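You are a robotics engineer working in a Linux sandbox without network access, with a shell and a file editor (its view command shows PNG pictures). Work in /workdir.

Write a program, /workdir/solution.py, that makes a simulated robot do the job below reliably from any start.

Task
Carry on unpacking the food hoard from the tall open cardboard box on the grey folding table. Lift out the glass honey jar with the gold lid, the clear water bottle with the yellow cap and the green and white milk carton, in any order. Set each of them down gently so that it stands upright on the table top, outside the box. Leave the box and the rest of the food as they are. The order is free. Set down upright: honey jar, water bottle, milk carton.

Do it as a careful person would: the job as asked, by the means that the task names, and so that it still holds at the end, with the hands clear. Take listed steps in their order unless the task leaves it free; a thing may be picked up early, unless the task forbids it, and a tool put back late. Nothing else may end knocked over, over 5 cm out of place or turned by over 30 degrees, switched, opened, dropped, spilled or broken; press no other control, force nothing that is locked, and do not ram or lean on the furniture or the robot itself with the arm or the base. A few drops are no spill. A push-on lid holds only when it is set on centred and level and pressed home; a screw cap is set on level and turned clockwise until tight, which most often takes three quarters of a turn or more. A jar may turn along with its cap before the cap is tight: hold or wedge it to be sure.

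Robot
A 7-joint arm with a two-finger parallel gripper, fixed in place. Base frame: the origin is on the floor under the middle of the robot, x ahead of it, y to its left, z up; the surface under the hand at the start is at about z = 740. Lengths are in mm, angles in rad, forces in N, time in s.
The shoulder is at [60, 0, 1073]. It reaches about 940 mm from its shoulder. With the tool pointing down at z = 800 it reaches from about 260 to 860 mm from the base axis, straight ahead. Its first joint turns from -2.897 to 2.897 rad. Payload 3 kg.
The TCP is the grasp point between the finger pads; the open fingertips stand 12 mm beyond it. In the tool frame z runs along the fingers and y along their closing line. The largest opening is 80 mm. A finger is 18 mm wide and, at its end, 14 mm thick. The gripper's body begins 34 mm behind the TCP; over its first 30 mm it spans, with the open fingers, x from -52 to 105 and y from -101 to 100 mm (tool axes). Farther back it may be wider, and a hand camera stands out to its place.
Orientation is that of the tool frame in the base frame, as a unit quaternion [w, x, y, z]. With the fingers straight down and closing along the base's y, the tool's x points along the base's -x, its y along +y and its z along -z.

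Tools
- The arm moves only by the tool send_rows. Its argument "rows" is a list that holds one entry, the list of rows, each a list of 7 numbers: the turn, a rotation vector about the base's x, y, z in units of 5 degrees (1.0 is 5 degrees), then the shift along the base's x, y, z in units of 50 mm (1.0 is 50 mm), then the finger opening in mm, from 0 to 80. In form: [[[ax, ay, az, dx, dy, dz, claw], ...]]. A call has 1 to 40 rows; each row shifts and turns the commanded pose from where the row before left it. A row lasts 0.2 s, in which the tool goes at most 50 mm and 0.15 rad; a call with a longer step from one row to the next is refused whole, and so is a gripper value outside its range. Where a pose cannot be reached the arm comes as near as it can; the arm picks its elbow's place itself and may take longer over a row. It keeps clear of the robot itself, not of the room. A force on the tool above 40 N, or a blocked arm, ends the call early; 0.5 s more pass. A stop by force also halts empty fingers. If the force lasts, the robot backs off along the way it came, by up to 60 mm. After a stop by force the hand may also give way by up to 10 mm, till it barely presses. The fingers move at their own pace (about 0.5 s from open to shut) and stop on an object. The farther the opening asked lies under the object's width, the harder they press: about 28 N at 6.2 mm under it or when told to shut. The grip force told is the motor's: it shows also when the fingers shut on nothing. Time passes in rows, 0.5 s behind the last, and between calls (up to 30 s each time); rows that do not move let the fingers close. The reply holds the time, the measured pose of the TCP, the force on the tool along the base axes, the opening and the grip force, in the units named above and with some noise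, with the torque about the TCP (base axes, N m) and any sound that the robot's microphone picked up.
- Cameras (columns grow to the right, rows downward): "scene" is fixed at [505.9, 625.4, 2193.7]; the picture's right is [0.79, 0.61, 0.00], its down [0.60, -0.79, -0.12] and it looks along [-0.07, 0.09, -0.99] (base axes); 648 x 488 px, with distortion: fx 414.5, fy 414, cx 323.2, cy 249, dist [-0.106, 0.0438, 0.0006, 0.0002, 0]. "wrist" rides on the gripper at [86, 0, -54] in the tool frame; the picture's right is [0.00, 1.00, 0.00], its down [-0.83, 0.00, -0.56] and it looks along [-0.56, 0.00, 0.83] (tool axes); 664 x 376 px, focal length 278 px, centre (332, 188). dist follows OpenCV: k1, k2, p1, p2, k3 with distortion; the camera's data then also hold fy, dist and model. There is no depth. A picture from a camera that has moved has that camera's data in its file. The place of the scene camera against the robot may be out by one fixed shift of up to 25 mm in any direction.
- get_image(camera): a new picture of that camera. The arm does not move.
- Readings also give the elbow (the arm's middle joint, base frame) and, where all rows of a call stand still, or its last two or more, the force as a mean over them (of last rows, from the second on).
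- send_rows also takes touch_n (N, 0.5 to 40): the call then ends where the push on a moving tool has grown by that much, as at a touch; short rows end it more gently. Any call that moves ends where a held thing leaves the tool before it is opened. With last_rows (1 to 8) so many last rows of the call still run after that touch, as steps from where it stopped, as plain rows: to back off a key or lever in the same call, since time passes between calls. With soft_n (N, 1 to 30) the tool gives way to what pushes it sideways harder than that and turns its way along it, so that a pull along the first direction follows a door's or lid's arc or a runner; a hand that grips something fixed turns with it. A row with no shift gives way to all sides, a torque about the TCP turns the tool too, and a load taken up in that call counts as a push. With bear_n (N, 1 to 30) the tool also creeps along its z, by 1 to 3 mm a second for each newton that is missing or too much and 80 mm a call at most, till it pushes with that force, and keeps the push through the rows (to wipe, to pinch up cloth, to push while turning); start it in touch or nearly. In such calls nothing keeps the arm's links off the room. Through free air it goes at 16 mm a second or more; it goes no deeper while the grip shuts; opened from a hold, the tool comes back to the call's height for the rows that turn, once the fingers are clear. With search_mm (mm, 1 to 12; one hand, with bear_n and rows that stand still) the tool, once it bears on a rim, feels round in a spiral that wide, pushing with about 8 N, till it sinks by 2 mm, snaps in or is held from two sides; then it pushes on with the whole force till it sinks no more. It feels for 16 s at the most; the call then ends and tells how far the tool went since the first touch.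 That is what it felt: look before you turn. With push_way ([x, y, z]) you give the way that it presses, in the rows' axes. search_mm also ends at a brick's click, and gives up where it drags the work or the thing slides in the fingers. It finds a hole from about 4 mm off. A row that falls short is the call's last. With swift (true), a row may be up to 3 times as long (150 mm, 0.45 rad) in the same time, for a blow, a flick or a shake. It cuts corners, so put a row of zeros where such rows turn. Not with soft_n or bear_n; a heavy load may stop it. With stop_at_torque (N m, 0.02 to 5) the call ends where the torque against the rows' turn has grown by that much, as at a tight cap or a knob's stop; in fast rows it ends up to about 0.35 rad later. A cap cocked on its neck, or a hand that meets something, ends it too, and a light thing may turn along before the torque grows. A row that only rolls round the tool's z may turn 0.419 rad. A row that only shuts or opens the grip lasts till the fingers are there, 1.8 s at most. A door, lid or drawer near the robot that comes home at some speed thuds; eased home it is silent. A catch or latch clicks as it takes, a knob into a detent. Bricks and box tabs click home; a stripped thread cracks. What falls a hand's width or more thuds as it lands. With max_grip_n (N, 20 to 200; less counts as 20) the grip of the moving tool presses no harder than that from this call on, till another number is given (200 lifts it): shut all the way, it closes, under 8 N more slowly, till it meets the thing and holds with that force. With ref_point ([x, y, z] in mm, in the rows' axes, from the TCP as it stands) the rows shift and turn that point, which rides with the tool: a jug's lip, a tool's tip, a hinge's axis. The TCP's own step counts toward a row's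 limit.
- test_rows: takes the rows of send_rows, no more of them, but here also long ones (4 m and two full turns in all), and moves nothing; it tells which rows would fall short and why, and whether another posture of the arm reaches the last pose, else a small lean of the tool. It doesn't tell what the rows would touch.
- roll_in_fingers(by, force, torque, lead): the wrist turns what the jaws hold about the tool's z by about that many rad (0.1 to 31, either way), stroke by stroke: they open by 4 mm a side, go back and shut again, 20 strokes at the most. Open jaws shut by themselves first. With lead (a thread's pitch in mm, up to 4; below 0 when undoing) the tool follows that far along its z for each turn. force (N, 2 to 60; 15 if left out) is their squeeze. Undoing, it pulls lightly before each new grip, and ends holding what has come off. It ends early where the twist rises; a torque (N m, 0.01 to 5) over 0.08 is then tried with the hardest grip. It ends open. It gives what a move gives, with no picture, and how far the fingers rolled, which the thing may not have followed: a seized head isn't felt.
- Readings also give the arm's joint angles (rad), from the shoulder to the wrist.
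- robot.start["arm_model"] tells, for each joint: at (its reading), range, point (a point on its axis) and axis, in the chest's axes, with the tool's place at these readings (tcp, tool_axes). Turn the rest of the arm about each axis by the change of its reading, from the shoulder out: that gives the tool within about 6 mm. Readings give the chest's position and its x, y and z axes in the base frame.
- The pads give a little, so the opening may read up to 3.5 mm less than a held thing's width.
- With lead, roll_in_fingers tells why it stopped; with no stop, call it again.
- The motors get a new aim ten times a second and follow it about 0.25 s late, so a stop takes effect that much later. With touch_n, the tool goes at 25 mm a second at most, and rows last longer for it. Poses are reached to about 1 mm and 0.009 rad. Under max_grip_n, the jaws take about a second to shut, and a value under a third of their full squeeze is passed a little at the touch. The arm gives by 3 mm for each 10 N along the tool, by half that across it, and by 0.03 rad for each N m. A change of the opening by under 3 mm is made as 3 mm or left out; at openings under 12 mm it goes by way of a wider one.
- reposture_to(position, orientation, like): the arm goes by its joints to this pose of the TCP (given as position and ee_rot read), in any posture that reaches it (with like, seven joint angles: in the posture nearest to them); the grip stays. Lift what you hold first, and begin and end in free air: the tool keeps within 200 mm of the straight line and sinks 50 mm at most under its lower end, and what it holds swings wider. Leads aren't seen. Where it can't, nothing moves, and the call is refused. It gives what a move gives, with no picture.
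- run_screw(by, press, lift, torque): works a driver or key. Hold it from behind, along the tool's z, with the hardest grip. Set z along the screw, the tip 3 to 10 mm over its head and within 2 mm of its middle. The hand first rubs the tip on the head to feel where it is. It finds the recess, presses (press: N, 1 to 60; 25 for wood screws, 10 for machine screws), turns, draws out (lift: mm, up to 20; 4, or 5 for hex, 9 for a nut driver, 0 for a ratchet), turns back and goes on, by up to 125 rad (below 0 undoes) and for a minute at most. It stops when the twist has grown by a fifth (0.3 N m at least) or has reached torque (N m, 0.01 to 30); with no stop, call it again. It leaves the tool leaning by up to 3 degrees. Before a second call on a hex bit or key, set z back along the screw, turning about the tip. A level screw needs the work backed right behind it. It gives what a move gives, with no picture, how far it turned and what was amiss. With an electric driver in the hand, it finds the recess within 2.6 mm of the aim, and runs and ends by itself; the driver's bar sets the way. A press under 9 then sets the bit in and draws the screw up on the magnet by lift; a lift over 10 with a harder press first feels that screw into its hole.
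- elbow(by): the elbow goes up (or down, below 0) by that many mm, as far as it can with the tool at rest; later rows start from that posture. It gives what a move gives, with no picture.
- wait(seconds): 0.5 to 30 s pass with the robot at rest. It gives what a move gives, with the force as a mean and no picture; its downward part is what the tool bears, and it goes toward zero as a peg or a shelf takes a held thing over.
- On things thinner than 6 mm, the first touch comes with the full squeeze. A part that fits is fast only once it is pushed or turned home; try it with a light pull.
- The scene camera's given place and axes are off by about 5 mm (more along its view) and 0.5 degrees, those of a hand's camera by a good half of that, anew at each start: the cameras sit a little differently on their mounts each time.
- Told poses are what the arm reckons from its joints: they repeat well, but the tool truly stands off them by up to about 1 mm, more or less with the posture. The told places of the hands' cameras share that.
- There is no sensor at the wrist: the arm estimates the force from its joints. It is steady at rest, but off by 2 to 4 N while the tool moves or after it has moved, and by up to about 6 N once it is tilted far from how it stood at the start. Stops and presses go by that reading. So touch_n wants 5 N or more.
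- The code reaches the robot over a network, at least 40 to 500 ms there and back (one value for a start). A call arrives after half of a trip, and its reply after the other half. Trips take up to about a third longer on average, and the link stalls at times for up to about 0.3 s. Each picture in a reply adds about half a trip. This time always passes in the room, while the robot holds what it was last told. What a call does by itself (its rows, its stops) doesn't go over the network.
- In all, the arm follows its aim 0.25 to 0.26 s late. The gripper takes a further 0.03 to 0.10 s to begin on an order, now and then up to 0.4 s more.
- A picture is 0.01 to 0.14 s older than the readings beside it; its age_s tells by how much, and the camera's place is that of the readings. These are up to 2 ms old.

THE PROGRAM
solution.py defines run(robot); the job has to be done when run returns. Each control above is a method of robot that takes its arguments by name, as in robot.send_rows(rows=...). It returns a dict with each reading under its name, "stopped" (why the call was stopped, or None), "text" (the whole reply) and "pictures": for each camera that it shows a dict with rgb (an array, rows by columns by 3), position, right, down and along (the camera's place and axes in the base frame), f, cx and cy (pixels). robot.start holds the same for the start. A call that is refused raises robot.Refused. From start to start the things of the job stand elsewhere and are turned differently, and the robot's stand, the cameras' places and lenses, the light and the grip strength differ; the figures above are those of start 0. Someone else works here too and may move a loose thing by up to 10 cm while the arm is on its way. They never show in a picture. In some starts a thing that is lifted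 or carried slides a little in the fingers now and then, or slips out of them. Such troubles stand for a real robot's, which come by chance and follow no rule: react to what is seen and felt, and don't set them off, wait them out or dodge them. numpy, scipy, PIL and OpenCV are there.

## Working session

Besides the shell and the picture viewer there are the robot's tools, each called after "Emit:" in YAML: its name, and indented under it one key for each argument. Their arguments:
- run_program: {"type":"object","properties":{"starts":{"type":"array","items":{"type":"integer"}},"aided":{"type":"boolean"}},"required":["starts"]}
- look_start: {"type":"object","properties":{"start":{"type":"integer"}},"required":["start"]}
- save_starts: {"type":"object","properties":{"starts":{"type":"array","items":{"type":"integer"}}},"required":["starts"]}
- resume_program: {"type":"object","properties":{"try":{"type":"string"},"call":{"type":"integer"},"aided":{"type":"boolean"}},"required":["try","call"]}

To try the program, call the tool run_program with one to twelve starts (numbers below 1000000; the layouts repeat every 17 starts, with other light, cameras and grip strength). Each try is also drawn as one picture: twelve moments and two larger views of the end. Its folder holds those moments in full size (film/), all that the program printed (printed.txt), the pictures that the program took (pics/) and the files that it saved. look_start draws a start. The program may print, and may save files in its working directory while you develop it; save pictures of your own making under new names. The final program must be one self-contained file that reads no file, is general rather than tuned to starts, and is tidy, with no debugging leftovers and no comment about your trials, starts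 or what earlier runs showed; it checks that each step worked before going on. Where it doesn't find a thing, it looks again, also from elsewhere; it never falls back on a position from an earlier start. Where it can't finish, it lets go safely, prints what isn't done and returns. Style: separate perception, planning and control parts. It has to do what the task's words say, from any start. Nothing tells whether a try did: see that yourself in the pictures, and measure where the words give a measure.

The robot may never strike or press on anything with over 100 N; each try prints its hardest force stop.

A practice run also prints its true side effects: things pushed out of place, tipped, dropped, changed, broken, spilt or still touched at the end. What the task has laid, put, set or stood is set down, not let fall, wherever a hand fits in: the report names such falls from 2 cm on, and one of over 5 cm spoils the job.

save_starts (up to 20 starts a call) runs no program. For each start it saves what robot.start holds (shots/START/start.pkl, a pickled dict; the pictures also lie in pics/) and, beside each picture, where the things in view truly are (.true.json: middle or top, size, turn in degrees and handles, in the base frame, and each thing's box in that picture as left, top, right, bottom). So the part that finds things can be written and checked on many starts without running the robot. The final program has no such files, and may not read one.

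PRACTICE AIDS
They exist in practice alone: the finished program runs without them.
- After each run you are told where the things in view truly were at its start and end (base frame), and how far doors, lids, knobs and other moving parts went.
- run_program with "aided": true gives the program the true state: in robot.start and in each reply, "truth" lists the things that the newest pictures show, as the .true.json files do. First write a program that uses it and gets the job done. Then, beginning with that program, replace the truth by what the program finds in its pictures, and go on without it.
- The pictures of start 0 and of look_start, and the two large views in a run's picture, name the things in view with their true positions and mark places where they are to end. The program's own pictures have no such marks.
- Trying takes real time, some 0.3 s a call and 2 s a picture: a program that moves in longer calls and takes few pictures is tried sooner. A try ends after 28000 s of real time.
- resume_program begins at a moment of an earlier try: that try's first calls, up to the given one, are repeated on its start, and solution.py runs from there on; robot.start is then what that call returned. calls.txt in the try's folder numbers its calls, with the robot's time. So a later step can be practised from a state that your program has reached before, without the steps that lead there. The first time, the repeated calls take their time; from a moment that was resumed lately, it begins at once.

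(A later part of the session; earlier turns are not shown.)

```bash
cd /workdir; cat dev/src/10_see.py
```

```text
# ======================================================================================
# Perception
# ======================================================================================

def ramp(values, low, high):
    return np.clip((values - low) / (high - low), 0.0, 1.0).astype(np.float32)


def white_balanced(rgb):
    """Scales the colours so that the bright, nearly grey surfaces (table, fingers) are grey."""
    rgb = rgb.astype(np.float32)
    high, low = rgb.max(2), rgb.min(2)
    grey = (high - low < 0.24 * high) & (high > 90) & (high < 250)
    if grey.mean() > 0.02:
        reference = np.median(rgb[grey] / rgb[grey].mean(1, keepdims=True), axis=0)
        rgb = np.minimum(rgb / reference, 255 / reference.max()).astype(np.float32)
    return rgb


class View:
    """One picture with its camera, and how much each pixel looks like the materials of the job."""

    def __init__(self, picture):
        self.position = np.array(picture["position"], float)
        self.axes = np.array([picture["right"], picture["down"], picture["along"]], float)
        self.focal = np.array([picture["f"], picture.get("fy", picture["f"])], float)
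        self.middle = np.array([picture["cx"], picture["cy"]], float) - 0.5
        self.distortion = np.array(picture.get("dist", np.zeros(5)), float)
        self.rgb = cv2.GaussianBlur(white_balanced(picture["rgb"]), (0, 0), 0.7)
        self.seen = np.ones(self.rgb.shape[:2], np.float32)
        red, green, blue = self.rgb.transpose(2, 0, 1)
        hue, saturation, value = cv2.cvtColor(self.rgb, cv2.COLOR_RGB2HSV).transpose(2, 0, 1)
        self.saturation, self.value = saturation, value
        self.yellowness = np.minimum(red, green) - blue - 0.8 * np.abs(red - green)
        self.greenness = green - np.maximum(red, blue) - np.maximum(red - blue, 0)
        self.yellow = ramp(self.yellowness / (value + 40), 0.07, 0.15)
        self.green = ramp(self.greenness / (value + 40), 0.08, 0.2)
        self.lime = ramp(hue, 60, 68) * ramp(hue, 112, 100) * ramp(saturation, 0.35, 0.45) * ramp(value, 15, 30)
        self.card = (ramp(hue, 10, 18) * ramp(hue, 46, 39) * ramp(saturation, 0.14, 0.24)
                     * ramp(saturation, 0.8, 0.68) * ramp(value, 12, 30))

    def project(self, points):
        """Pixels of points; those behind the camera or far off its view land outside the picture."""
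        local = (np.asarray(points, float) - self.position) @ self.axes.T
        depth = np.maximum(local[..., 2], 1e-3)
        x, y = np.clip(local[..., 0] / depth, -2, 2), np.clip(local[..., 1] / depth, -2, 2)
        k1, k2, p1, p2, k3 = self.distortion
        r2 = np.minimum(x * x + y * y, 1.5)
        scale = 1 + r2 * (k1 + r2 * (k2 + r2 * k3))
        bent = [x * scale + 2 * p1 * x * y + p2 * (r2 + 2 * x * x), y * scale + p1 * (r2 + 2 * y * y) + 2 * p2 * x * y]
        return np.stack(bent, -1) * self.focal + self.middle

    def slope(self, floor):
        """How fast the brightness changes, as a share of itself plus a floor, per pixel."""
        shade = np.log(cv2.GaussianBlur(self.value, (0, 0), 0.8) + floor)
        return np.hypot(cv2.Sobel(shade, -1, 1, 0), cv2.Sobel(shade, -1, 0, 1)) / 8

    def silhouette(self, points):
        """One where a convex body covers the picture, else zero."""
        return cv2.fillConvexPoly(np.zeros_like(self.seen), cv2.convexHull(self.project(points).astype(np.int32)), 1.0)

    def hide(self, points):
        """Marks what lies behind a convex body as not seen."""
        self.seen = self.seen * (1.0 - self.silhouette(points))

    def without(self, things):
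        """A copy in which the things are hidden."""
        view = copy.copy(self)
        for thing in things:
            view.hide(thing.corners(0.0))
        return view

    @staticmethod
    def sample(image, pixels):
        """Values of an image at a two-dimensional array of pixels; zero outside it."""
        return cv2.remap(image, pixels.astype(np.float32), None, cv2.INTER_LINEAR)


class WristCamera:
    """Makes views of the hand's pictures; where the fingers appear tells how the camera sits on its mount."""

    # Ends of the two seams between a finger's white shank and its dark pad: x, y beyond the pad's face, z.
    SEAMS = np.array([[(11.1, 8.0, 7.1), (11.1, 7.8, -6.1)], [(11.1, 6.2, -7.6), (11.1, -1.3, -15.3)]])
    FINGER = [(x, y, z) for x in (-15, 15) for y, z in ((-5, 17), (21, 17), (-5, -10), (24, -5), (2, -34), (42, -34))]
    MOST_SIGHTINGS = 7

    def __init__(self):
        self._offsets = []

    @staticmethod
    def _on_fingers(points, side, position, rotation, opening):
        return position + rotation.apply((np.reshape(points, (-1, 3)) + [0, opening / 2, 0]) * [1, side, 1])

    def _offset(self, view, position, rotation, opening):
        """The shift of the camera (tool axes) that lays the seams on the edges in the picture."""
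        seams = np.linspace(self.SEAMS[:, 0], self.SEAMS[:, 1], 10, axis=1)
        white, dark = [np.concatenate([self._on_fingers(seams + [0, beside, 0], side, position, rotation, opening)
                                       for side in (-1, 1)]) for beside in (0.5, -0.5)]
        shade, offset = np.log(view.value + 20), np.zeros(3)
        for step, count in ((1.0, 10), (0.25, 5)):
            trials = offset + step * np.array(list(itertools.product(range(-count, count + 1), repeat=3)))
            shifts = rotation.apply(trials)[:, None]
            contrast = view.sample(shade, view.project(white - shifts)) - view.sample(shade, view.project(dark - shifts))
            offset = trials[np.argmax(np.sqrt(np.maximum(contrast.reshape(-1, 4, 10).mean(2), 0)).sum(1))]
        return offset

    def calibrate(self, picture, position, rotation, opening):
        if len(self._offsets) < self.MOST_SIGHTINGS:
            self._offsets.append(self._offset(View(picture), position, rotation, opening))

    def view(self, picture, position, rotation, opening):
        view = View(picture)
        view.position += rotation.apply(np.median(self._offsets, axis=0))
        for side in (-1, 1):
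            view.hide(self._on_fingers(self.FINGER, side, position, rotation, opening))
        return view


class Grid:
    """A level square of cells around a point."""

    def __init__(self, centre, half_size, cell):
        self.cell = cell
        steps = np.arange(-half_size, half_size + cell / 2, cell)
        self.xy = np.stack(np.meshgrid(centre[0] + steps, centre[1] + steps), -1)

    def at(self, z):
        return np.dstack([self.xy, np.full(self.xy.shape[:2], float(z))])

    def offsets(self, half_size):
        """Offsets in x and y of a filter's cells from its middle."""
        steps = self.cell * np.arange(-int(half_size / self.cell), int(half_size / self.cell) + 1)
        return np.meshgrid(steps, steps)


def mean_under(image, seen, region):
    """Mean of the seen part of an image under a region laid on each cell, and the share that is seen."""
    kernel = (region / region.sum()).astype(np.float32)
    share = cv2.filter2D(seen, -1, kernel, borderType=cv2.BORDER_CONSTANT)
    return cv2.filter2D(image * seen, -1, kernel, borderType=cv2.BORDER_CONSTANT) / np.maximum(share, 0.05), share


def robust_fit(misfit, parameters, guess, stiffness, scale):
    """Gauss-Newton steps in which misfits far beyond the scale count little."""
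    for _ in range(5):
        errors = misfit(parameters)
        slopes = np.column_stack([(misfit(parameters + 0.1 * step) - errors) / 0.1 for step in np.eye(len(parameters))])
        weighted = slopes.T / (1 + (errors / scale) ** 2)
        parameters = parameters - np.linalg.solve(weighted @ slopes + np.diag(stiffness ** 2),
                                                  weighted @ errors + stiffness ** 2 * (parameters - guess))
    return parameters


def fit_outline(outline, guess, views, material, searches, stiffness):
    """Fits a model's outline to the places where a material ends.

    outline(parameters, view) gives points and their outward directions; searches are the distances
    (mm) within which an edge is sought, round by round; stiffness ties each parameter to its guess.
    Returns the parameters and the share of the outline in sight that lies on an edge.
    """
    parameters, support = np.array(guess, float), 0.0
    for search in searches:
        edges = [find_edges(*outline(parameters, view), view, material(view), search) for view in views]
        if sum(len(edge[0]) for edge in edges) < 12:
            return parameters, 0.0

        def misfit(trial, start=parameters, edges=edges):
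            return np.concatenate([np.sum((view.project(outline(trial, view, start)[0][index]) - pixels) * normals, 1)
                                   for view, (index, pixels, normals, _) in zip(views, edges)])

        parameters = robust_fit(misfit, parameters, guess, stiffness, 0.25 * search + 0.3)
        support = np.sum(np.abs(misfit(parameters)) < 1.5) / sum(edge[3] for edge in edges)
    return parameters, support


def find_edges(points, outward, view, material, search):
    """Where the material falls off most steeply near each point of an outline."""
    pixels = view.project(points)
    across = view.project(points + np.cross(UP, outward)) - pixels
    normals = np.stack([across[:, 1], -across[:, 0]], 1) / np.maximum(np.linalg.norm(across, axis=1, keepdims=True), 1e-6)
    normals *= np.sign(np.sum(normals * (view.project(points + outward) - pixels), 1, keepdims=True))
    reach = max(search * view.focal[0] / np.linalg.norm(points.mean(0) - view.position), 2.0)
    steps = np.arange(-np.ceil(reach) - 1, np.ceil(reach) + 1.1, 0.25)
    lines = pixels[:, None] + steps[:, None] * normals[:, None]
    profile = View.sample(material, lines)
    fall = profile[:, :-8] - profile[:, 8:]
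    best = np.argmax(fall * (1 - 0.3 * (steps[4:-4] / reach) ** 2), 1)
    strength = fall[np.arange(len(fall)), best]
    in_sight = View.sample(view.seen, lines).min(1) > 0.99
    index = np.flatnonzero(in_sight & (strength > 7) & (best > 0) & (best < fall.shape[1] - 1))
    return index, lines[index, best[index] + 4], normals[index], int(in_sight.sum())


def rectangle_outline(half_length, half_width, count):
    """Points on a rectangle's four sides and their outward directions, as (along, across) pairs."""
    run = np.linspace(-0.88, 0.88, count)
    ones = np.ones(count)
    points = np.concatenate([np.column_stack(pair) for pair in ((ones, run), (-ones, run), (run, ones), (run, -ones))])
    return points * [half_length, half_width], np.trunc(points)


class CapFinder:
    """Finds a thing by its round yellow or gold top."""

    def __init__(self, kind, radius, depth, height):
        self.kind, self.radius, self.height = kind, radius, height
        self.depth = depth                                 # of the rounded upper edge, under the top
        self.inside, self.outside = (0.45 * radius, radius - 1.0), (radius + 3.0, radius + 11.0)

    @staticmethod
    def colour(view):
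        return view.yellow

    def _outline(self, top, view, frozen=None):
        outward = heading_vector(np.linspace(0, 2 * np.pi, 48, endpoint=False))
        faces_camera = outward @ (view.position - (top if frozen is None else frozen)) > self.radius
        return top + self.radius * outward - (self.depth + self.height * faces_camera[:, None]) * UP, outward

    def refine(self, thing, views, searches=(6.0, 3.0, 1.5), z_stiffness=0.05):
        top, support = fit_outline(self._outline, thing.top, views, lambda view: view.yellowness, searches,
                                   np.array([0.01, 0.01, z_stiffness]))
        return replace(thing, top=top), support

    def guess(self, face, views):
        return Thing(self.kind, face + self.depth * UP)


class CartonFinder:
    """Finds the carton by its green top face."""

    kind = CARTON
    half_length, half_width, depth = 45.8, 29.1, 15.0
    inside, outside = (20.0, 30.0), (56.0, 68.0)

    @staticmethod
    def colour(view):
        return view.green

    def _outline(self, parameters, view, frozen=None):
        points, outward = rectangle_outline(self.half_length, self.half_width, 14)
        plane = heading_vector([parameters[3] / 50, parameters[3] / 50 + np.pi / 2])
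        return parameters[:3] + points @ plane, outward @ plane

    def refine(self, thing, views, searches=(8.0, 4.0, 2.0, 1.5), z_stiffness=0.05):
        guess = np.append(thing.top - self.depth * UP, thing.yaw * 50)
        fitted, support = fit_outline(self._outline, guess, views, lambda view: view.greenness, searches,
                                      np.array([0.01, 0.01, z_stiffness, 0.01]))
        return replace(thing, top=fitted[:3] + self.depth * UP, yaw=fitted[3] / 50), support

    def guess(self, face, views):
        def contrast(yaw):
            total = 0.0
            for view in views:
                points, outward = self._outline(np.append(face, yaw * 50), view)
                colour = View.sample(view.green, view.project([points - 5 * outward, points + 7 * outward]))
                total += np.sum(colour[0] - colour[1])
            return total
        return Thing(CARTON, face + self.depth * UP, max(np.radians(np.arange(0, 180, 5)), key=contrast))


FINDERS = {JAR: CapFinder(JAR, 28.0, 1.1, 16.0), BOTTLE: CapFinder(BOTTLE, 15.0, 1.1, 18.0), CARTON: CartonFinder()}
LEAST_SUPPORT = 0.5


def find_thing(kind, views, grid, tops):
    """Seeks a thing with its top at one of some heights over a grid; returns it or None."""
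    finder = FINDERS[kind]
    distance = np.hypot(*grid.offsets(finder.outside[1]))
    inside, outside = [((distance >= low) & (distance <= high)) for low, high in (finder.inside, finder.outside)]
    best, face = 0.0, None
    for top in tops:
        points = grid.at(top - finder.depth)
        total = weight = 0.0
        for view in views:
            pixels = view.project(points)
            colour, seen = View.sample(finder.colour(view), pixels), View.sample(view.seen, pixels)
            within, share = mean_under(colour, seen, inside)
            total = total + share * (within - mean_under(colour, seen, outside)[0])
            weight = weight + share
        score = total / np.maximum(weight, min(len(views), 1.6))
        if score.max() > best:
            best, face = score.max(), points.reshape(-1, 3)[np.argmax(score)]
    if best < 0.35:
        return None
    thing, support = finder.refine(finder.guess(face, views), views)
    return thing if support > LEAST_SUPPORT else None


def fit_standing(thing, views, least_support):
    """Fits a thing that is taken to stand on the table; None if the views do not bear that out."""
    finder, top = FINDERS[thing.kind], TABLE_Z + thing.kind.height
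    thing = replace(thing, top=np.array([*thing.top[:2], top]))
    free, support = finder.refine(thing, views, z_stiffness=0.2)
    if support < least_support or abs(free.top[2] - top) > 20.0:
        return None
    return finder.refine(replace(thing, yaw=free.yaw), views, z_stiffness=10.0)[0]


def match_box(view, grid):
    """The box that best explains the cardboard in one view, and how well (0 to 1)."""
    points = grid.at(TABLE_Z + Box.HEIGHT)
    pixels = view.project(points)
    card, seen = View.sample(view.card, pixels), View.sample(view.seen, pixels)
    lit = np.percentile(view.value[view.card > 0.8], 75) if (view.card > 0.8).any() else 255.0
    value = View.sample(view.value, pixels) / lit
    lid = card * ramp(value, 0.45, 0.7)
    goods = View.sample(np.maximum(view.yellow, view.green), pixels)
    hollow = np.maximum(card * ramp(value, 0.75, 0.5), goods)
    x, y = grid.offsets(290.0)
    best, box = -1.0, None
    for heading in np.radians(np.arange(0, 360, 6)):
        across, along = Box(np.zeros(3), heading).local(np.dstack([x, y]))
        off = np.maximum(np.abs(along) - Box.HALF_LENGTH, np.abs(across - Box.LID_WIDTH / 2) - Box.HALF_WIDTH - Box.LID_WIDTH / 2)
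        on_lid, lid_share = mean_under(lid, seen, (off < 0) & (across > Box.HALF_WIDTH))
        within, share = mean_under(hollow - lid, seen, (off < 0) & (across < Box.HALF_WIDTH))
        around = mean_under(card, seen, (off > 3) & (off < 40))[0]
        score = (on_lid + within - around) / 1.7 * ramp(np.minimum(share, lid_share), 0.2, 0.7)
        if score.max() > best:
            best, box = score.max(), Box(points.reshape(-1, 3)[np.argmax(score)], heading)
    return box, best


def refine_box(box, views):
    """Fits the outer edge of the box's rim in views from over its opening; None if it is not there."""
    points, outward = rectangle_outline(Box.HALF_WIDTH, Box.HALF_LENGTH, 24)
    free = (outward[:, 0] < 1) & ((outward[:, 0] == 0) | (np.abs(points[:, 1]) > 45))
    points = points @ [[0.95, -0.03], [-0.025, 0.981]] + [0.0, 1.7]      # the card is warped inward at the rim

    def outline(parameters, view, frozen=None):
        plane = heading_vector([parameters[3] / 150, parameters[3] / 150 + np.pi / 2])
        return parameters[:3] + points[free] @ plane, outward[free] @ plane

    fitted, support = fit_outline(outline, np.append(box.centre, box.lid_heading * 150), views,
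                                  lambda view: 60 * view.card, (16.0, 8.0, 4.0, 3.0), np.array([0.01, 0.01, 0.5, 0.01]))
    return Box(fitted[:3], fitted[3] / 150) if support > 0.35 else None


def find_lamp(views):
    """Upright cylinders round the space that looks lime green in all the views that show it."""
    grid, heights = Grid(np.zeros(2), 1300.0, 20.0), TABLE_Z + np.arange(20.0, 420.0, 25.0)
    limes = [cv2.dilate(view.lime, np.ones((13, 13))) for view in views]
    clutter = []
    for z in heights:
        pixels = [view.project(grid.at(z)) for view in views]
        seen = np.array([view.sample(view.seen, spots) > 0.9 for view, spots in zip(views, pixels)])
        lime = np.array([view.sample(image, spots) > 0.5 for view, image, spots in zip(views, limes, pixels)])
        parts, count = ndimage.label((seen.sum(0) > 1) & (lime | ~seen).all(0))
        for cells in (grid.xy[parts == label] for label in range(1, count + 1)):
            if len(cells) >= 12:
                centre, radius = cv2.minEnclosingCircle(cells.astype(np.float32))
                clutter.append(Clutter(np.array([*centre, z + 12.5]), radius, 25.0))
    return clutter


def bare_table(view):
    """Smooth, grey, bright pixels, with the specks and stains among them."""
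    grey = (view.saturation < 0.2) & (view.seen > 0)
    if not (grey & (view.value > 60)).any():
        return np.zeros_like(view.seen)
    grey &= view.value > 0.42 * np.percentile(view.value[grey & (view.value > 60)], 70)
    pixel_size = (view.position[2] - TABLE_Z) / view.focal[0]
    flaws, count = ndimage.label(ndimage.binary_dilation((view.slope(10.0) > 0.019) | ~grey))
    sizes = np.array([0] + [max(part.stop - part.start for part in flaw) for flaw in ndimage.find_objects(flaws)])
    coloured = np.bincount(flaws[(view.saturation > 0.25) | (view.seen == 0)], minlength=count + 1) > 0
    harmless = (sizes * pixel_size < 90.0) & ~coloured
    harmless[0] = True

    # Red print on a pale ground is the lid of a white pack, whose own edges may be too faint to see.
    red, green, blue = view.rgb.transpose(2, 0, 1)
    redness = (red - green - np.maximum(green - blue, 0)) / (view.value + 40)
    pale = cv2.erode(((view.saturation < 0.35) & (view.value > 60)).astype(np.float32), np.ones((7, 7)))
    ink = pale * (redness - np.maximum(mean_under(redness, pale, np.ones((25, 25)))[0], 0) > 0.02)
    patch = int(30.0 / pixel_size) | 1
    ink = (ink > 0) & (cv2.blur(ink, (patch, patch)) > 0.06)
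    printed = ndimage.distance_transform_edt(~ink) * pixel_size < 38.0 if ink.any() else ink
    return (harmless[flaws] & ~printed).astype(np.float32)


def find_lying(kind, views, grid):
    """Seeks a round thing on its side, by its cap and by its body against the bare table; returns it or None."""
    if not (kind.is_round and views):
        return None
    cap, points = FINDERS[kind], grid.at(TABLE_Z + kind.radius)
    count, colour, solid = np.sum([[View.sample(image * view.seen, view.project(points))
                                    for image in (1, view.yellow, ramp(view.slope(80.0), 0.008, 0.025))] for view in views], axis=0)
    colour, solid, seen = colour / np.maximum(count, 1), solid / np.maximum(count, 1), np.minimum(count, 1)
    x, y = grid.offsets(kind.height + 25.0)

    def contrast(image, yaw, low, high, radius):
        along, across = x * np.cos(yaw) + y * np.sin(yaw), y * np.cos(yaw) - x * np.sin(yaw)
        off = np.maximum(np.abs(along - (low + high) / 2) - (high - low) / 2, np.abs(across) - radius)
        within, share = mean_under(image, seen, off < 0)
        return share * (within - mean_under(image, seen, (off >= 0) & (off < 0.8 * radius))[0])

    best, thing = 0.12, None
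    for yaw in np.radians(np.arange(0, 360, 2 * grid.cell)):
        score = (np.maximum(contrast(colour, yaw, 0, cap.height, cap.radius), 0)
                 * contrast(solid, yaw, 0.2 * kind.height, kind.height + 4.0, kind.radius + 4.0))
        if score.max() > best:
            best, thing = score.max(), Thing(kind, points.reshape(-1, 3)[np.argmax(score)], yaw, lies=True)
    return thing


class TableMap:
    """How far each place on the table top is from its edge and from everything that is not bare table."""

    def __init__(self, views, standing=(), earlier=None):
        """The known things that stand on the table leave it as bare as an earlier map found it."""
        self.grid = Grid(np.zeros(2), 1200.0, 5.0)
        was_bare = earlier is not None and earlier.room > 0
        self.room = np.max([self._room(view, standing, was_bare) for view in views], axis=0)

    def _room(self, view, standing, was_bare):
        pixels = view.project(self.grid.at(TABLE_Z))
        bare = View.sample(bare_table(view), pixels) > 0.9
        for thing in standing:
            bare |= was_bare & (View.sample(view.silhouette(thing.corners(20.0)), pixels) > 0)
        parts, _ = ndimage.label(bare)
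        areas = np.bincount(parts.ravel()) * self.grid.cell ** 2
        return ndimage.distance_transform_edt(bare & (areas[parts] > 200.0 ** 2)) * self.grid.cell

    def spots(self, least_room):
        """Places, a finger's width apart, that have this much room, and their room."""
        xy, room = self.grid.xy[::4, ::4], self.room[::4, ::4]
        return xy[room > least_room], room[room > least_room]
```

```bash
cd /workdir; cat dev/src/20_plan.py
```

```text
# ======================================================================================
# Planning
# ======================================================================================
# A pose is [x, y, z, heading, lean]: the TCP, the heading of the hand's camera side, and how far
# the fingers lean from straight down toward that heading. The closing line is always level.

PAD_MIDDLE, PAD_HALF = 3.0, 9.0      # the pads' middle beyond the TCP, and half their side
FULL_OPENING = 80.0
HOVER = 70.0                         # height above a grasp from which the hand comes down


def tool_axes(poses):
    """Rotation matrices (columns: the tool's x, y, z) of poses."""
    poses = np.asarray(poses, float)
    ahead, lean = heading_vector(poses[..., 3]), poses[..., 4:5]
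    z = ahead * np.sin(lean) - UP * np.cos(lean)
    x = ahead * np.cos(lean) + UP * np.sin(lean)
    return np.stack([x, np.cross(z, x), z], -1)


def shifted(pose, shift):
    return np.concatenate([pose[:3] + shift, pose[3:]])


def poses_along(waypoints, step=20.0):
    """Poses at short intervals on the straight legs between waypoints."""
    poses = [np.asarray(waypoints[0], float)[None]]
    for a, b in zip(waypoints, waypoints[1:]):
        length = max(np.linalg.norm(b[:3] - a[:3]), 150 * np.abs(b[3:] - a[3:]).max())
        poses.append(np.linspace(a, b, int(length / step) + 2)[1:])
    return np.concatenate(poses)


def lattice(xs, ys, zs, skin):
    return np.array([[x, y, z, skin] for x in xs for y in ys for z in zs], float)


def corner_angle(a, b, opposite):
    """The angle between the sides a and b of a triangle."""
    return np.arccos(np.clip((a ** 2 + b ** 2 - opposite ** 2) / (2 * a * b), -1, 1))


class ArmModel:
    """Reach and bulk of the arm with its elbow up."""

    REACH_MARGIN, JOINT_MARGIN = 14.0, 0.12
    BEARINGS = (-2.6, 2.4)   # the post on the robot's stand is beyond the last
    # Balls (x, y, z, radius) in the tool frame: the back of the hand, and its front in outline or in detail.
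    HAND_BACK = np.concatenate([lattice((55, 72, 90), (0,), (-55,), 24), lattice((-42,), (-42,), (-128,), 36),
                                lattice((0,), (0,), (-120, -155, -195, -235), 54)])
    HAND_OUTLINE = np.concatenate([lattice((0,), (-52, 52), (0, -20), 19), lattice((-40,), (0,), (-65,), 36),
                                   lattice((0,), np.linspace(-78, 78, 7), (-62,), 34)])
    HAND_DETAIL = np.concatenate([lattice((-20, -7, 7, 20), np.linspace(-100, 100, 17), (-34,), 3),
                                  lattice((-26, 26), np.linspace(-100, 100, 11), (-55, -80), 3),
                                  lattice((-53, -36), (-30, 0, 30), (-44, -64, -86), 3)])
    FINGER = ((12, 16), (3, 16), (-5, 17), (-23, 28))      # thickness along the tool's z
    # Balls (back along the forearm, to its left, radius) from the wrist on.
    FOREARM = np.array([(0, 0, 66), (60, 0, 64), (130, 0, 64), (200, 0, 66), (270, 0, 70), (340, 0, 80),
                        (0, 80, 58), (60, 85, 48), (130, 70, 46)], float)

    def __init__(self, start):
        model = start["arm_model"]
        points = np.array(model["point"]) + np.array(start["chest position"])
        tcp = np.array(model["tcp"]) + np.array(start["chest position"])
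        self.shoulder, self.ranges = points[1], np.array(model["range"])
        self.upper = np.linalg.norm(points[3] - points[1])
        self.fore = np.linalg.norm(points[5] - points[3])
        self.upper_bend = np.arccos(np.dot(points[3] - points[1], model["axis"][2]) / self.upper)
        self.fore_bend = np.arccos(np.dot(points[5] - points[3], model["axis"][4]) / self.fore)
        to_wrist, tool_z = points[5] - tcp, np.array(model["tool_axes"][2])
        self.tool_length = -np.dot(to_wrist, tool_z)
        self.wrist_offset = np.linalg.norm(to_wrist + self.tool_length * tool_z)

    def bearing(self, points):
        offset = np.asarray(points)[..., :2] - self.shoulder[:2]
        return np.arctan2(offset[..., 1], offset[..., 0])

    def joints(self, pose):
        """The joint angles of a pose that leans straight away from the robot."""
        bearing, lean, offset = self.bearing(pose), pose[4], pose[:3] - self.shoulder
        out = np.hypot(*offset[:2]) - self.tool_length * np.sin(lean) - self.wrist_offset * np.cos(lean)
        up = offset[2] + self.tool_length * np.cos(lean) - self.wrist_offset * np.sin(lean)
        distance, tilt = np.hypot(out, up), np.arctan2(out, up)
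        upper = tilt - corner_angle(self.upper, distance, self.fore) - self.upper_bend
        fore = tilt + corner_angle(self.fore, distance, self.upper) + self.fore_bend
        return np.array([bearing, upper, 0.0, fore - upper, 0.0, np.pi - fore - lean, bearing - np.pi - pose[3]])

    def _posture(self, poses):
        """The wrist, the forearm's axis, the wrist's axis and whether the arm gets there."""
        axes = tool_axes(poses)
        z = axes[..., 2]
        hub = poses[:, :3] - self.tool_length * z
        outward = heading_vector(self.bearing(hub))
        outward -= z * np.sum(outward * z, 1, keepdims=True)
        outward /= np.linalg.norm(outward, axis=1, keepdims=True)
        wrist = hub - self.wrist_offset * outward
        span = wrist - self.shoulder
        distance = np.linalg.norm(span, axis=1)
        rise = np.arcsin(span[:, 2] / distance) - corner_angle(self.fore, distance, self.upper) - self.fore_bend
        forearm = heading_vector(self.bearing(wrist)) * np.cos(rise)[:, None] + UP * np.sin(rise)[:, None]
        bend = np.arctan2(np.sum(forearm * outward, 1), np.sum(forearm * z, 1))
        twist = -np.pi - (poses[:, 3] - self.bearing(hub))
        reached = ((distance < self.upper + self.fore - self.REACH_MARGIN) & (distance > 0.38 * (self.upper + self.fore))
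                   & (bend > self.ranges[5, 0] + 2 * self.JOINT_MARGIN) & (self.bearing(hub) < self.BEARINGS[1] + 0.01)
                   & (twist > self.ranges[6, 0] + self.JOINT_MARGIN) & (twist < self.ranges[6, 1] - self.JOINT_MARGIN))
        return wrist, forearm, np.cross(outward, z), reached

    def reaches(self, poses):
        return self._posture(np.atleast_2d(poses))[3]

    def above(self, poses, height):
        """Poses at a height over the given ones, drawn in toward the robot as far as the reach demands."""
        poses = np.array(poses, ndmin=2)
        poses[:, 2] = height
        for _ in range(8):
            poses[:, :3] -= 20.0 * ~self.reaches(poses)[:, None] * heading_vector(self.bearing(poses))
        return poses

    def clearance(self, poses, prisms, opening=None):
        """Clearance of the whole arm, minus infinity where it does not reach; in detail if an opening is given."""
        poses = np.atleast_2d(poses)
        front = [self.HAND_OUTLINE] if opening is None else [self.HAND_DETAIL] + [
            lattice((-PAD_HALF, 0, PAD_HALF), side * (opening / 2 + np.linspace(0, thick, 6)), (z,), 0)
            for side in (-1, 1) for z, thick in self.FINGER]
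        hand = np.concatenate([self.HAND_BACK, *front])
        wrist, forearm, left, reached = self._posture(poses)
        centres = np.concatenate([poses[:, None, :3] + hand[:, :3] @ tool_axes(poses).transpose(0, 2, 1),
                                  wrist[:, None] - self.FOREARM[:, :1] * forearm[:, None]
                                  + self.FOREARM[:, 1:2] * left[:, None]], axis=1)
        radii = np.concatenate([hand[:, 3], self.FOREARM[:, 2]])
        gaps = np.full(len(poses), -np.inf)
        if reached.any():
            gaps[reached] = clearance(centres[reached], np.column_stack([0 * radii, 0 * radii, radii]), prisms)
        return gaps


class ViewPlanner:
    """Chooses poses from which the hand's camera looks straight down, and the ways between them."""

    CAMERA, CAMERA_LEAN = np.array([86.0, 0.0, -54.0]), np.radians(34.0)
    WORK_RING = (420.0, 900.0)      # distances from the shoulder at which things are set down
    VIEW_RADIUS, MOST_VIEWS = 260.0, 4
    CLEAR_OF_POST = {520.0: 1.4, 720.0: 1.7}      # by the camera's distance, the last bearing clear of the post's head
    # Bearing, distance, height over the shoulder and lean: back from the post, up, and forward over its top.
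    OVER_THE_POST = ((2.75, 560, 220, 0.6), (2.75, 430, 530, 1.0), (2.75, 230, 750, 1.57), (1.4, 230, 750, 1.57))

    def __init__(self, arm):
        self.arm = arm

    def pose_over(self, spot, height):
        """The pose with the camera over a spot, or as near to that as the arm reaches."""
        radii = np.arange(420.0, 1000.0, 10.0)
        bearings = np.clip(self.arm.bearing(spot), self.arm.BEARINGS[0], np.interp(radii, *zip(*self.CLEAR_OF_POST.items())))
        cameras = [*self.arm.shoulder[:2], height] + radii[:, None] * heading_vector(bearings)
        poses = np.column_stack([cameras, bearings, np.full(len(radii), self.CAMERA_LEAN)])
        poses[:, :3] -= tool_axes(poses) @ self.CAMERA
        offsets = spot[:2] - cameras[:, :2]
        toward_fingers = np.maximum(-np.sum(offsets * heading_vector(bearings)[:, :2], 1), 0)
        miss = np.hypot(np.linalg.norm(offsets, axis=1), 2.5 * toward_fingers)
        return poses[np.argmin(np.where(self.arm.reaches(poses), miss, np.inf))]

    def swing(self, start, goal, step):
        """Waypoints on an arc round the shoulder, at most a step of bearing apart."""
        ends = np.array([start, goal])
        bearings = self.arm.bearing(ends)
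        radii = np.linalg.norm(ends[:, :2] - self.arm.shoulder[:2], axis=1)
        count = int(abs(bearings[1] - bearings[0]) / step) + 2
        poses = np.linspace(start, goal, count)
        poses[:, :2] = self.arm.shoulder[:2] + (np.linspace(*radii, count)[:, None]
                                                * heading_vector(np.linspace(*bearings, count))[:, :2])
        return list(poses[1:])

    def is_near_post(self, pose):
        return self.arm.bearing(pose) > max(self.CLEAR_OF_POST.values()) + 0.05

    def away_from_post(self, pose):
        """Waypoints that swing a pose, as it is, round to a bearing well clear of the post."""
        turn = min(min(self.CLEAR_OF_POST.values()) - self.arm.bearing(pose), 0.0)
        offset = Rotation.from_rotvec(turn * UP).apply(pose[:3] - self.arm.shoulder)
        return self.swing(pose, np.array([*(self.arm.shoulder + offset), pose[3] + turn, pose[4]]), 0.15)

    def over_the_post(self):
        return [np.array([*(self.arm.shoulder + distance * heading_vector(bearing) + height * UP), bearing, lean])
                for bearing, distance, height, lean in self.OVER_THE_POST]

    def table_spots(self, table):
        """A few spots from over which all the free table within reach is seen."""
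        free = table.spots(45.0)[0]
        distance = np.linalg.norm(free - self.arm.shoulder[:2], axis=1)
        free = free[(distance > self.WORK_RING[0]) & (distance < self.WORK_RING[1])]
        covers = np.linalg.norm(free[:, None] - free, axis=2) < self.VIEW_RADIUS
        unseen, spots = np.ones(len(free), bool), []
        while unseen.sum() > 2 and len(spots) < self.MOST_VIEWS:
            group = unseen & covers[np.argmax(covers[:, unseen].sum(1))]
            spots.append(free[group].mean(0))
            unseen &= ~group
        return spots

    def side_spot(self, clutter, box):
        """A spot beyond the nearest clutter, from which its depth shows; None if all of it is out of reach."""
        distances = [np.linalg.norm(part.top[:2] - self.arm.shoulder[:2]) - part.radius for part in clutter]
        if min(distances, default=np.inf) > self.WORK_RING[1] + 100.0:
            return None
        bearing = self.arm.bearing(np.mean([part.top for part in clutter], axis=0))
        bearing += 0.3 * np.sign(wrap(bearing - self.arm.bearing(box.centre)))
        return (self.arm.shoulder + self.WORK_RING[1] * heading_vector(np.clip(bearing, *self.arm.BEARINGS)))[:2]


@dataclass(frozen=True)
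class Grasp:
    thing: Thing
    pose: np.ndarray
    opening: float
    shortfall: float     # how much shallower than the best it holds the thing
    stops_at_rim: bool   # the box's rim keeps the fingers from going deeper

    CAP_DEPTH = 14.0     # a thing that is askew is held by its cap, this far from the top

    @property
    def held(self):
        """The thing as it hangs in the fingers: one that was askew swings plumb."""
        if not self.thing.is_askew:
            return self.thing
        return Thing(self.thing.kind, self.pose[:3] + PAD_MIDDLE * tool_axes(self.pose)[:, 2] + self.CAP_DEPTH * UP)

    @property
    def hang(self):
        """How far the thing's foot is under the TCP."""
        return self.pose[2] - self.held.foot_z

    def carried_to(self, pose):
        """The thing when the hand has taken it to a pose."""
        turn = pose[3] - self.pose[3]
        offset = Rotation.from_rotvec(turn * UP).apply(self.held.top - self.pose[:3])
        return replace(self.held, top=pose[:3] + offset, yaw=self.thing.yaw + turn)

    def load_clearance(self, poses, prisms):
        kind = self.thing.kind
        half_length, half_width = kind.parts[0][:2]
        offsets = np.array([0.0] if kind.is_round else [-half_length / 2, half_length / 2])
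        radius = kind.radius if kind.is_round else np.hypot(half_length / 2, half_width)
        middle = poses[:, :3] + (kind.height / 2 - self.hang) * UP
        centres = middle[:, None] + offsets[:, None] * heading_vector(poses[:, 3])[:, None]
        return clearance(centres, np.array([[radius, kind.height / 2, 0.0]] * len(offsets)), prisms)


@dataclass(frozen=True)
class Transfer:
    grasp: Grasp
    route: list          # poses from the lifted pose to just above the place
    place: np.ndarray    # the pose at which the thing stands on the table
    merit: float
    easing: tuple = None  # a grasp and a shift with which the thing has first to be set off the wall


def obstacles(box, things):
    return box.prisms() + [part for thing in things for part in thing.prisms()]


class GraspPlanner:
    """Finds how a thing can be held and lifted straight up."""

    LEANS = np.radians(np.arange(0, 51, 5))
    OVERFLY = 35.0       # gap between a carried thing's foot and what it passes over
    EASING = 15.0        # a thing that is shifted by this much in all still stands on what bore it

    def __init__(self, arm):
        self.arm = arm
        self._packed_at = {}

    def _headings(self, thing):
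        bearing = self.arm.bearing(thing.top)
        if thing.kind.is_round and not thing.is_askew:
            return bearing + np.radians([0, -15, 15, -30, -60, -90, -120])
        nearest = bearing + wrap(thing.yaw - bearing, np.pi)
        return np.array([nearest, nearest - np.pi])

    @staticmethod
    def _pad_places(thing):
        """Places for the pads' middle, a millimetre apart, from the deepest up."""
        if thing.lies:
            return thing.top + Grasp.CAP_DEPTH * heading_vector(thing.yaw) + np.arange(9.0)[:, None] * UP
        deepest, shallowest = (8.0, -2.0) if thing.leans else thing.kind.grip_depths
        return thing.top - np.arange(deepest, shallowest - 0.1, -1.0)[:, None] * UP

    def deepest(self, thing, heading, lean, box, others):
        """The deepest grasp with this heading and lean, or None."""
        kind = thing.kind
        finger = tool_axes([0, 0, 0, heading, lean])[:, 2]
        poses = np.array([[*(pads - PAD_MIDDLE * finger), heading, lean] for pads in self._pad_places(thing)])
        options = []
        for opening in sorted({min(FULL_OPENING, kind.grip_width + slack) for slack in (24, 11)}, reverse=True):
            clear_of_box = self.arm.clearance(poses, box.prisms(padding=20.0), opening) > 0.9
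            clear_of_things = self.arm.clearance(poses, [p for t in (thing, *others) for p in t.prisms()], opening) > 0.9
            for first in np.flatnonzero(clear_of_box & clear_of_things)[:1]:
                at_rim = first > 0 and bool(clear_of_things[first - 1])
                options.append(Grasp(thing, poses[first], opening, float(first), at_rim))
        return min(options, key=lambda grasp: grasp.shortfall + 2.5 * (grasp.opening < options[0].opening), default=None)

    def lifted(self, grasp, box):
        foot_z = box.centre[2] + self.OVERFLY if box.holds(grasp.thing.top) else TABLE_Z + HOVER
        return shifted(grasp.pose, max(foot_z - grasp.held.foot_z, HOVER) * UP)

    def approach(self, pose, box):
        """Waypoints from above everything down to the hover over a pose."""
        hover = shifted(pose, HOVER * UP)
        return [self.arm.above(hover, max(hover[2] + 20.0, box.centre[2] + 110.0))[0], hover]

    def grasps(self, thing, box, others):
        """For each lean that serves, from the most upright hand on, the deepest grasp."""
        prisms = obstacles(box, others)
        for lean in self.LEANS:
            best = None
            for heading in self._headings(thing):
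                rough = Grasp(thing, np.array([*self._pad_places(thing)[-1], heading, lean]), 0, 0, False)
                if not self.arm.reaches(shifted(self.lifted(rough, box), -20 * UP))[0]:
                    continue
                grasp = self.deepest(thing, heading, lean, box, others)
                if grasp is None or (best is not None and grasp.shortfall > best.shortfall - 2.5):
                    continue
                way = poses_along([*self.approach(grasp.pose, box), grasp.pose, self.lifted(grasp, box)], 15.0)
                if self.arm.clearance(way, prisms, grasp.opening).min() > 0:
                    best = grasp
                    if best.shortfall < 3:
                        break
            if best is not None:
                yield best

    def easing(self, thing, box, others):
        """A grasp and a short level shift away from the wall that makes room for a deeper grasp, or None."""
        grasp = next(self.grasps(thing, box, others), None) if box.holds(thing.top) else None
        if grasp is None or not grasp.stops_at_rim or thing.kind.is_round:
            return None
        inward = tool_axes(grasp.pose)[:, 1]
        inward = inward * np.sign(np.dot(inward, box.centre - thing.top))
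        origin = self._packed_at.setdefault(thing.kind, thing.top)
        shift = inward * (self.EASING - np.dot(thing.top - origin, inward))
        moved = replace(thing, top=thing.top + shift)
        if np.dot(shift, inward) < 2.0 or moved.gap_to(obstacles(box, others)) < 1.0:
            return None
        deeper = self.deepest(moved, grasp.pose[3], grasp.pose[4], box, others)
        return (grasp, shift) if deeper is not None and deeper.shortfall < grasp.shortfall - 5 else None


class TransferPlanner:
    """Chooses places on the table, routes to them, and the order of the things."""

    LEAST_GAP, AMPLE_GAP = 15.0, 55.0
    LAST_DROP = 38.0     # the last part of the way down is plumb
    APART = 60.0         # places nearer to each other than this are not told apart
    ELSEWHERE = 100.0    # how far from a place that did not serve, or from where a thing fell, a fresh one lies

    def __init__(self, arm):
        self.arm = arm
        self.grasping = GraspPlanner(arm)

    def _gaps(self, grasp, poses, prisms):
        return np.minimum(self.arm.clearance(poses, prisms), grasp.load_clearance(poses, prisms))

    def route(self, grasp, start, place, prisms):
        """Waypoints from the lifted pose to just above the place, or None."""
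        above_all = max(part[7] for part in prisms) + self.grasping.OVERFLY + grasp.hang
        inward = -heading_vector(self.arm.bearing(start))
        for height in sorted({start[2], max(start[2], above_all)}):
            descent = [self.arm.above(place, height)[0], shifted(place, self.LAST_DROP * UP)]
            for draw_in in (0.0, 50.0, 100.0):
                waypoints = [start, shifted(start, draw_in * inward + (height - start[2]) * UP), *descent]
                poses = poses_along(waypoints, 15.0)
                gaps = self._gaps(grasp, poses, prisms)
                over_box = np.linalg.norm(poses[:, :2] - start[:2], axis=1) < 200
                if np.isfinite(gaps[0]) and np.all(gaps > np.where(over_box, min(27.0, gaps[0] - 2), self.LEAST_GAP)):
                    return waypoints
        return None

    def _way_down(self, grasp, places, height, prisms):
        """The least gap on the way down to each place."""
        low, high = places + [0, 0, self.LAST_DROP, 0, 0], self.arm.above(places, height)
        gaps = np.full(len(places), np.inf)
        for poses in (places, high, low, (low + high) / 2, (3 * low + high) / 4, (low + 3 * high) / 4):
            keep = gaps > self.LEAST_GAP
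            if keep.any():
                gaps[keep] = np.minimum(gaps[keep], self._gaps(grasp, poses[keep], prisms))
        return gaps

    def places(self, grasp, start, box, table):
        """Poses that stand the thing on free table, with the gaps that the table and the box leave there."""
        spots, room = table.spots(grasp.thing.kind.radius + self.LEAST_GAP)
        turns = np.radians([0, -45, -90, -180] if grasp.pose[4] < 0.2 else [0])
        places = np.concatenate([np.column_stack([spots, np.full(len(spots), TABLE_Z + grasp.hang),
                                                  self.arm.bearing(spots) + turn, np.full(len(spots), grasp.pose[4])])
                                 for turn in turns])
        gaps = np.minimum(np.tile(room, len(turns)) - grasp.thing.kind.radius,
                          self._way_down(grasp, places, start[2], box.prisms()))
        return places[gaps > self.LEAST_GAP], gaps[gaps > self.LEAST_GAP]

    def transfers(self, grasp, start, places, gaps, box, others):
        """Transfers to places well apart from each other, the best first."""
        on_table = [part for thing in others if not box.holds(thing.top) for part in thing.prisms()]
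        if on_table and len(places):
            gaps = np.minimum(gaps, self._way_down(grasp, places, start[2], on_table))
        distance = np.linalg.norm(places[:, :2] - self.arm.shoulder[:2], axis=1)
        way = np.linalg.norm(places[:, :2] - start[:2], axis=1)
        merit = (np.minimum(gaps, self.AMPLE_GAP) - 0.02 * np.abs(distance - 740) - 0.015 * way - 12 * grasp.pose[4]
                 - 3 * np.abs(places[:, 3] - grasp.pose[3]) - 30 * (way < self.ELSEWHERE))
        merit[gaps <= self.LEAST_GAP] = -np.inf
        for _ in range(12):
            if not np.isfinite(merit).any():
                return
            index = np.argmax(merit)
            route = self.route(grasp, start, places[index], obstacles(box, others))
            if route is not None:
                yield Transfer(grasp, route, places[index], merit[index])
            merit[np.linalg.norm(places[:, :2] - places[index, :2], axis=1) < (self.APART / 2 if route is None else self.APART)] = -np.inf

    def _options(self, thing, box, neighbours, table, may_ease):
        """The easing of a thing, if any, and its grasps after that, each with its lifted pose and its places."""
        easing = self.grasping.easing(thing, box, neighbours) if may_ease else None
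        if easing is not None:
            thing = replace(thing, top=thing.top + easing[1])
        grasps = list(itertools.islice(self.grasping.grasps(thing, box, neighbours), 0, 5, 2))
        starts = [self.grasping.lifted(grasp, box) for grasp in grasps]
        return easing, [(grasp, start, *self.places(grasp, start, box, table)) for grasp, start in zip(grasps, starts)]

    def _choice(self, easing, options, box, others, count):
        """The best transfers among all the grasps of a thing, to places well apart from each other."""
        found = [replace(transfer, merit=transfer.merit - 1.5 * transfer.grasp.shortfall, easing=easing)
                 for option in options for transfer in itertools.islice(self.transfers(*option, box, others), count)]
        chosen = []
        for transfer in sorted(found, key=lambda option: -option.merit):
            if all(np.linalg.norm(transfer.place[:2] - other.place[:2]) >= self.APART for other in chosen):
                chosen.append(transfer)
        return chosen[:count]

    def sequence(self, waiting, box, standing, table, may_ease):
        """Transfers for as many of the waiting things as can be had, with deep grasps and ample gaps."""
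        known = {}

        def rank(steps):
            merits = [step.merit for step in steps]
            frees_leaning_first = any(step.grasp.thing.leans for step in steps[:1])
            return len(steps), frees_leaning_first, sum(merits) + min(merits, default=0.0)

        def extend(waiting, placed, width):
            plans = [[]]
            for thing in waiting:
                rest = [other for other in waiting if other is not thing]
                key = (thing.kind, *(other.kind for other in rest))
                if key not in known:
                    known[key] = self._options(thing, box, rest + standing, table, may_ease)
                for transfer in self._choice(*known[key], box, rest + standing + placed, width if rest else 1):
                    stood = transfer.grasp.carried_to(transfer.place)
                    plans.append([transfer] + extend(rest, placed + [stood], width // 2))
            return max(plans, key=rank)

        steps = extend(waiting, [], 3)
        is_cramped = len(steps) < len(waiting) or min(step.merit for step in steps) < self.LEAST_GAP + 10.0
        return extend(waiting, [], 7) if is_cramped else steps
```

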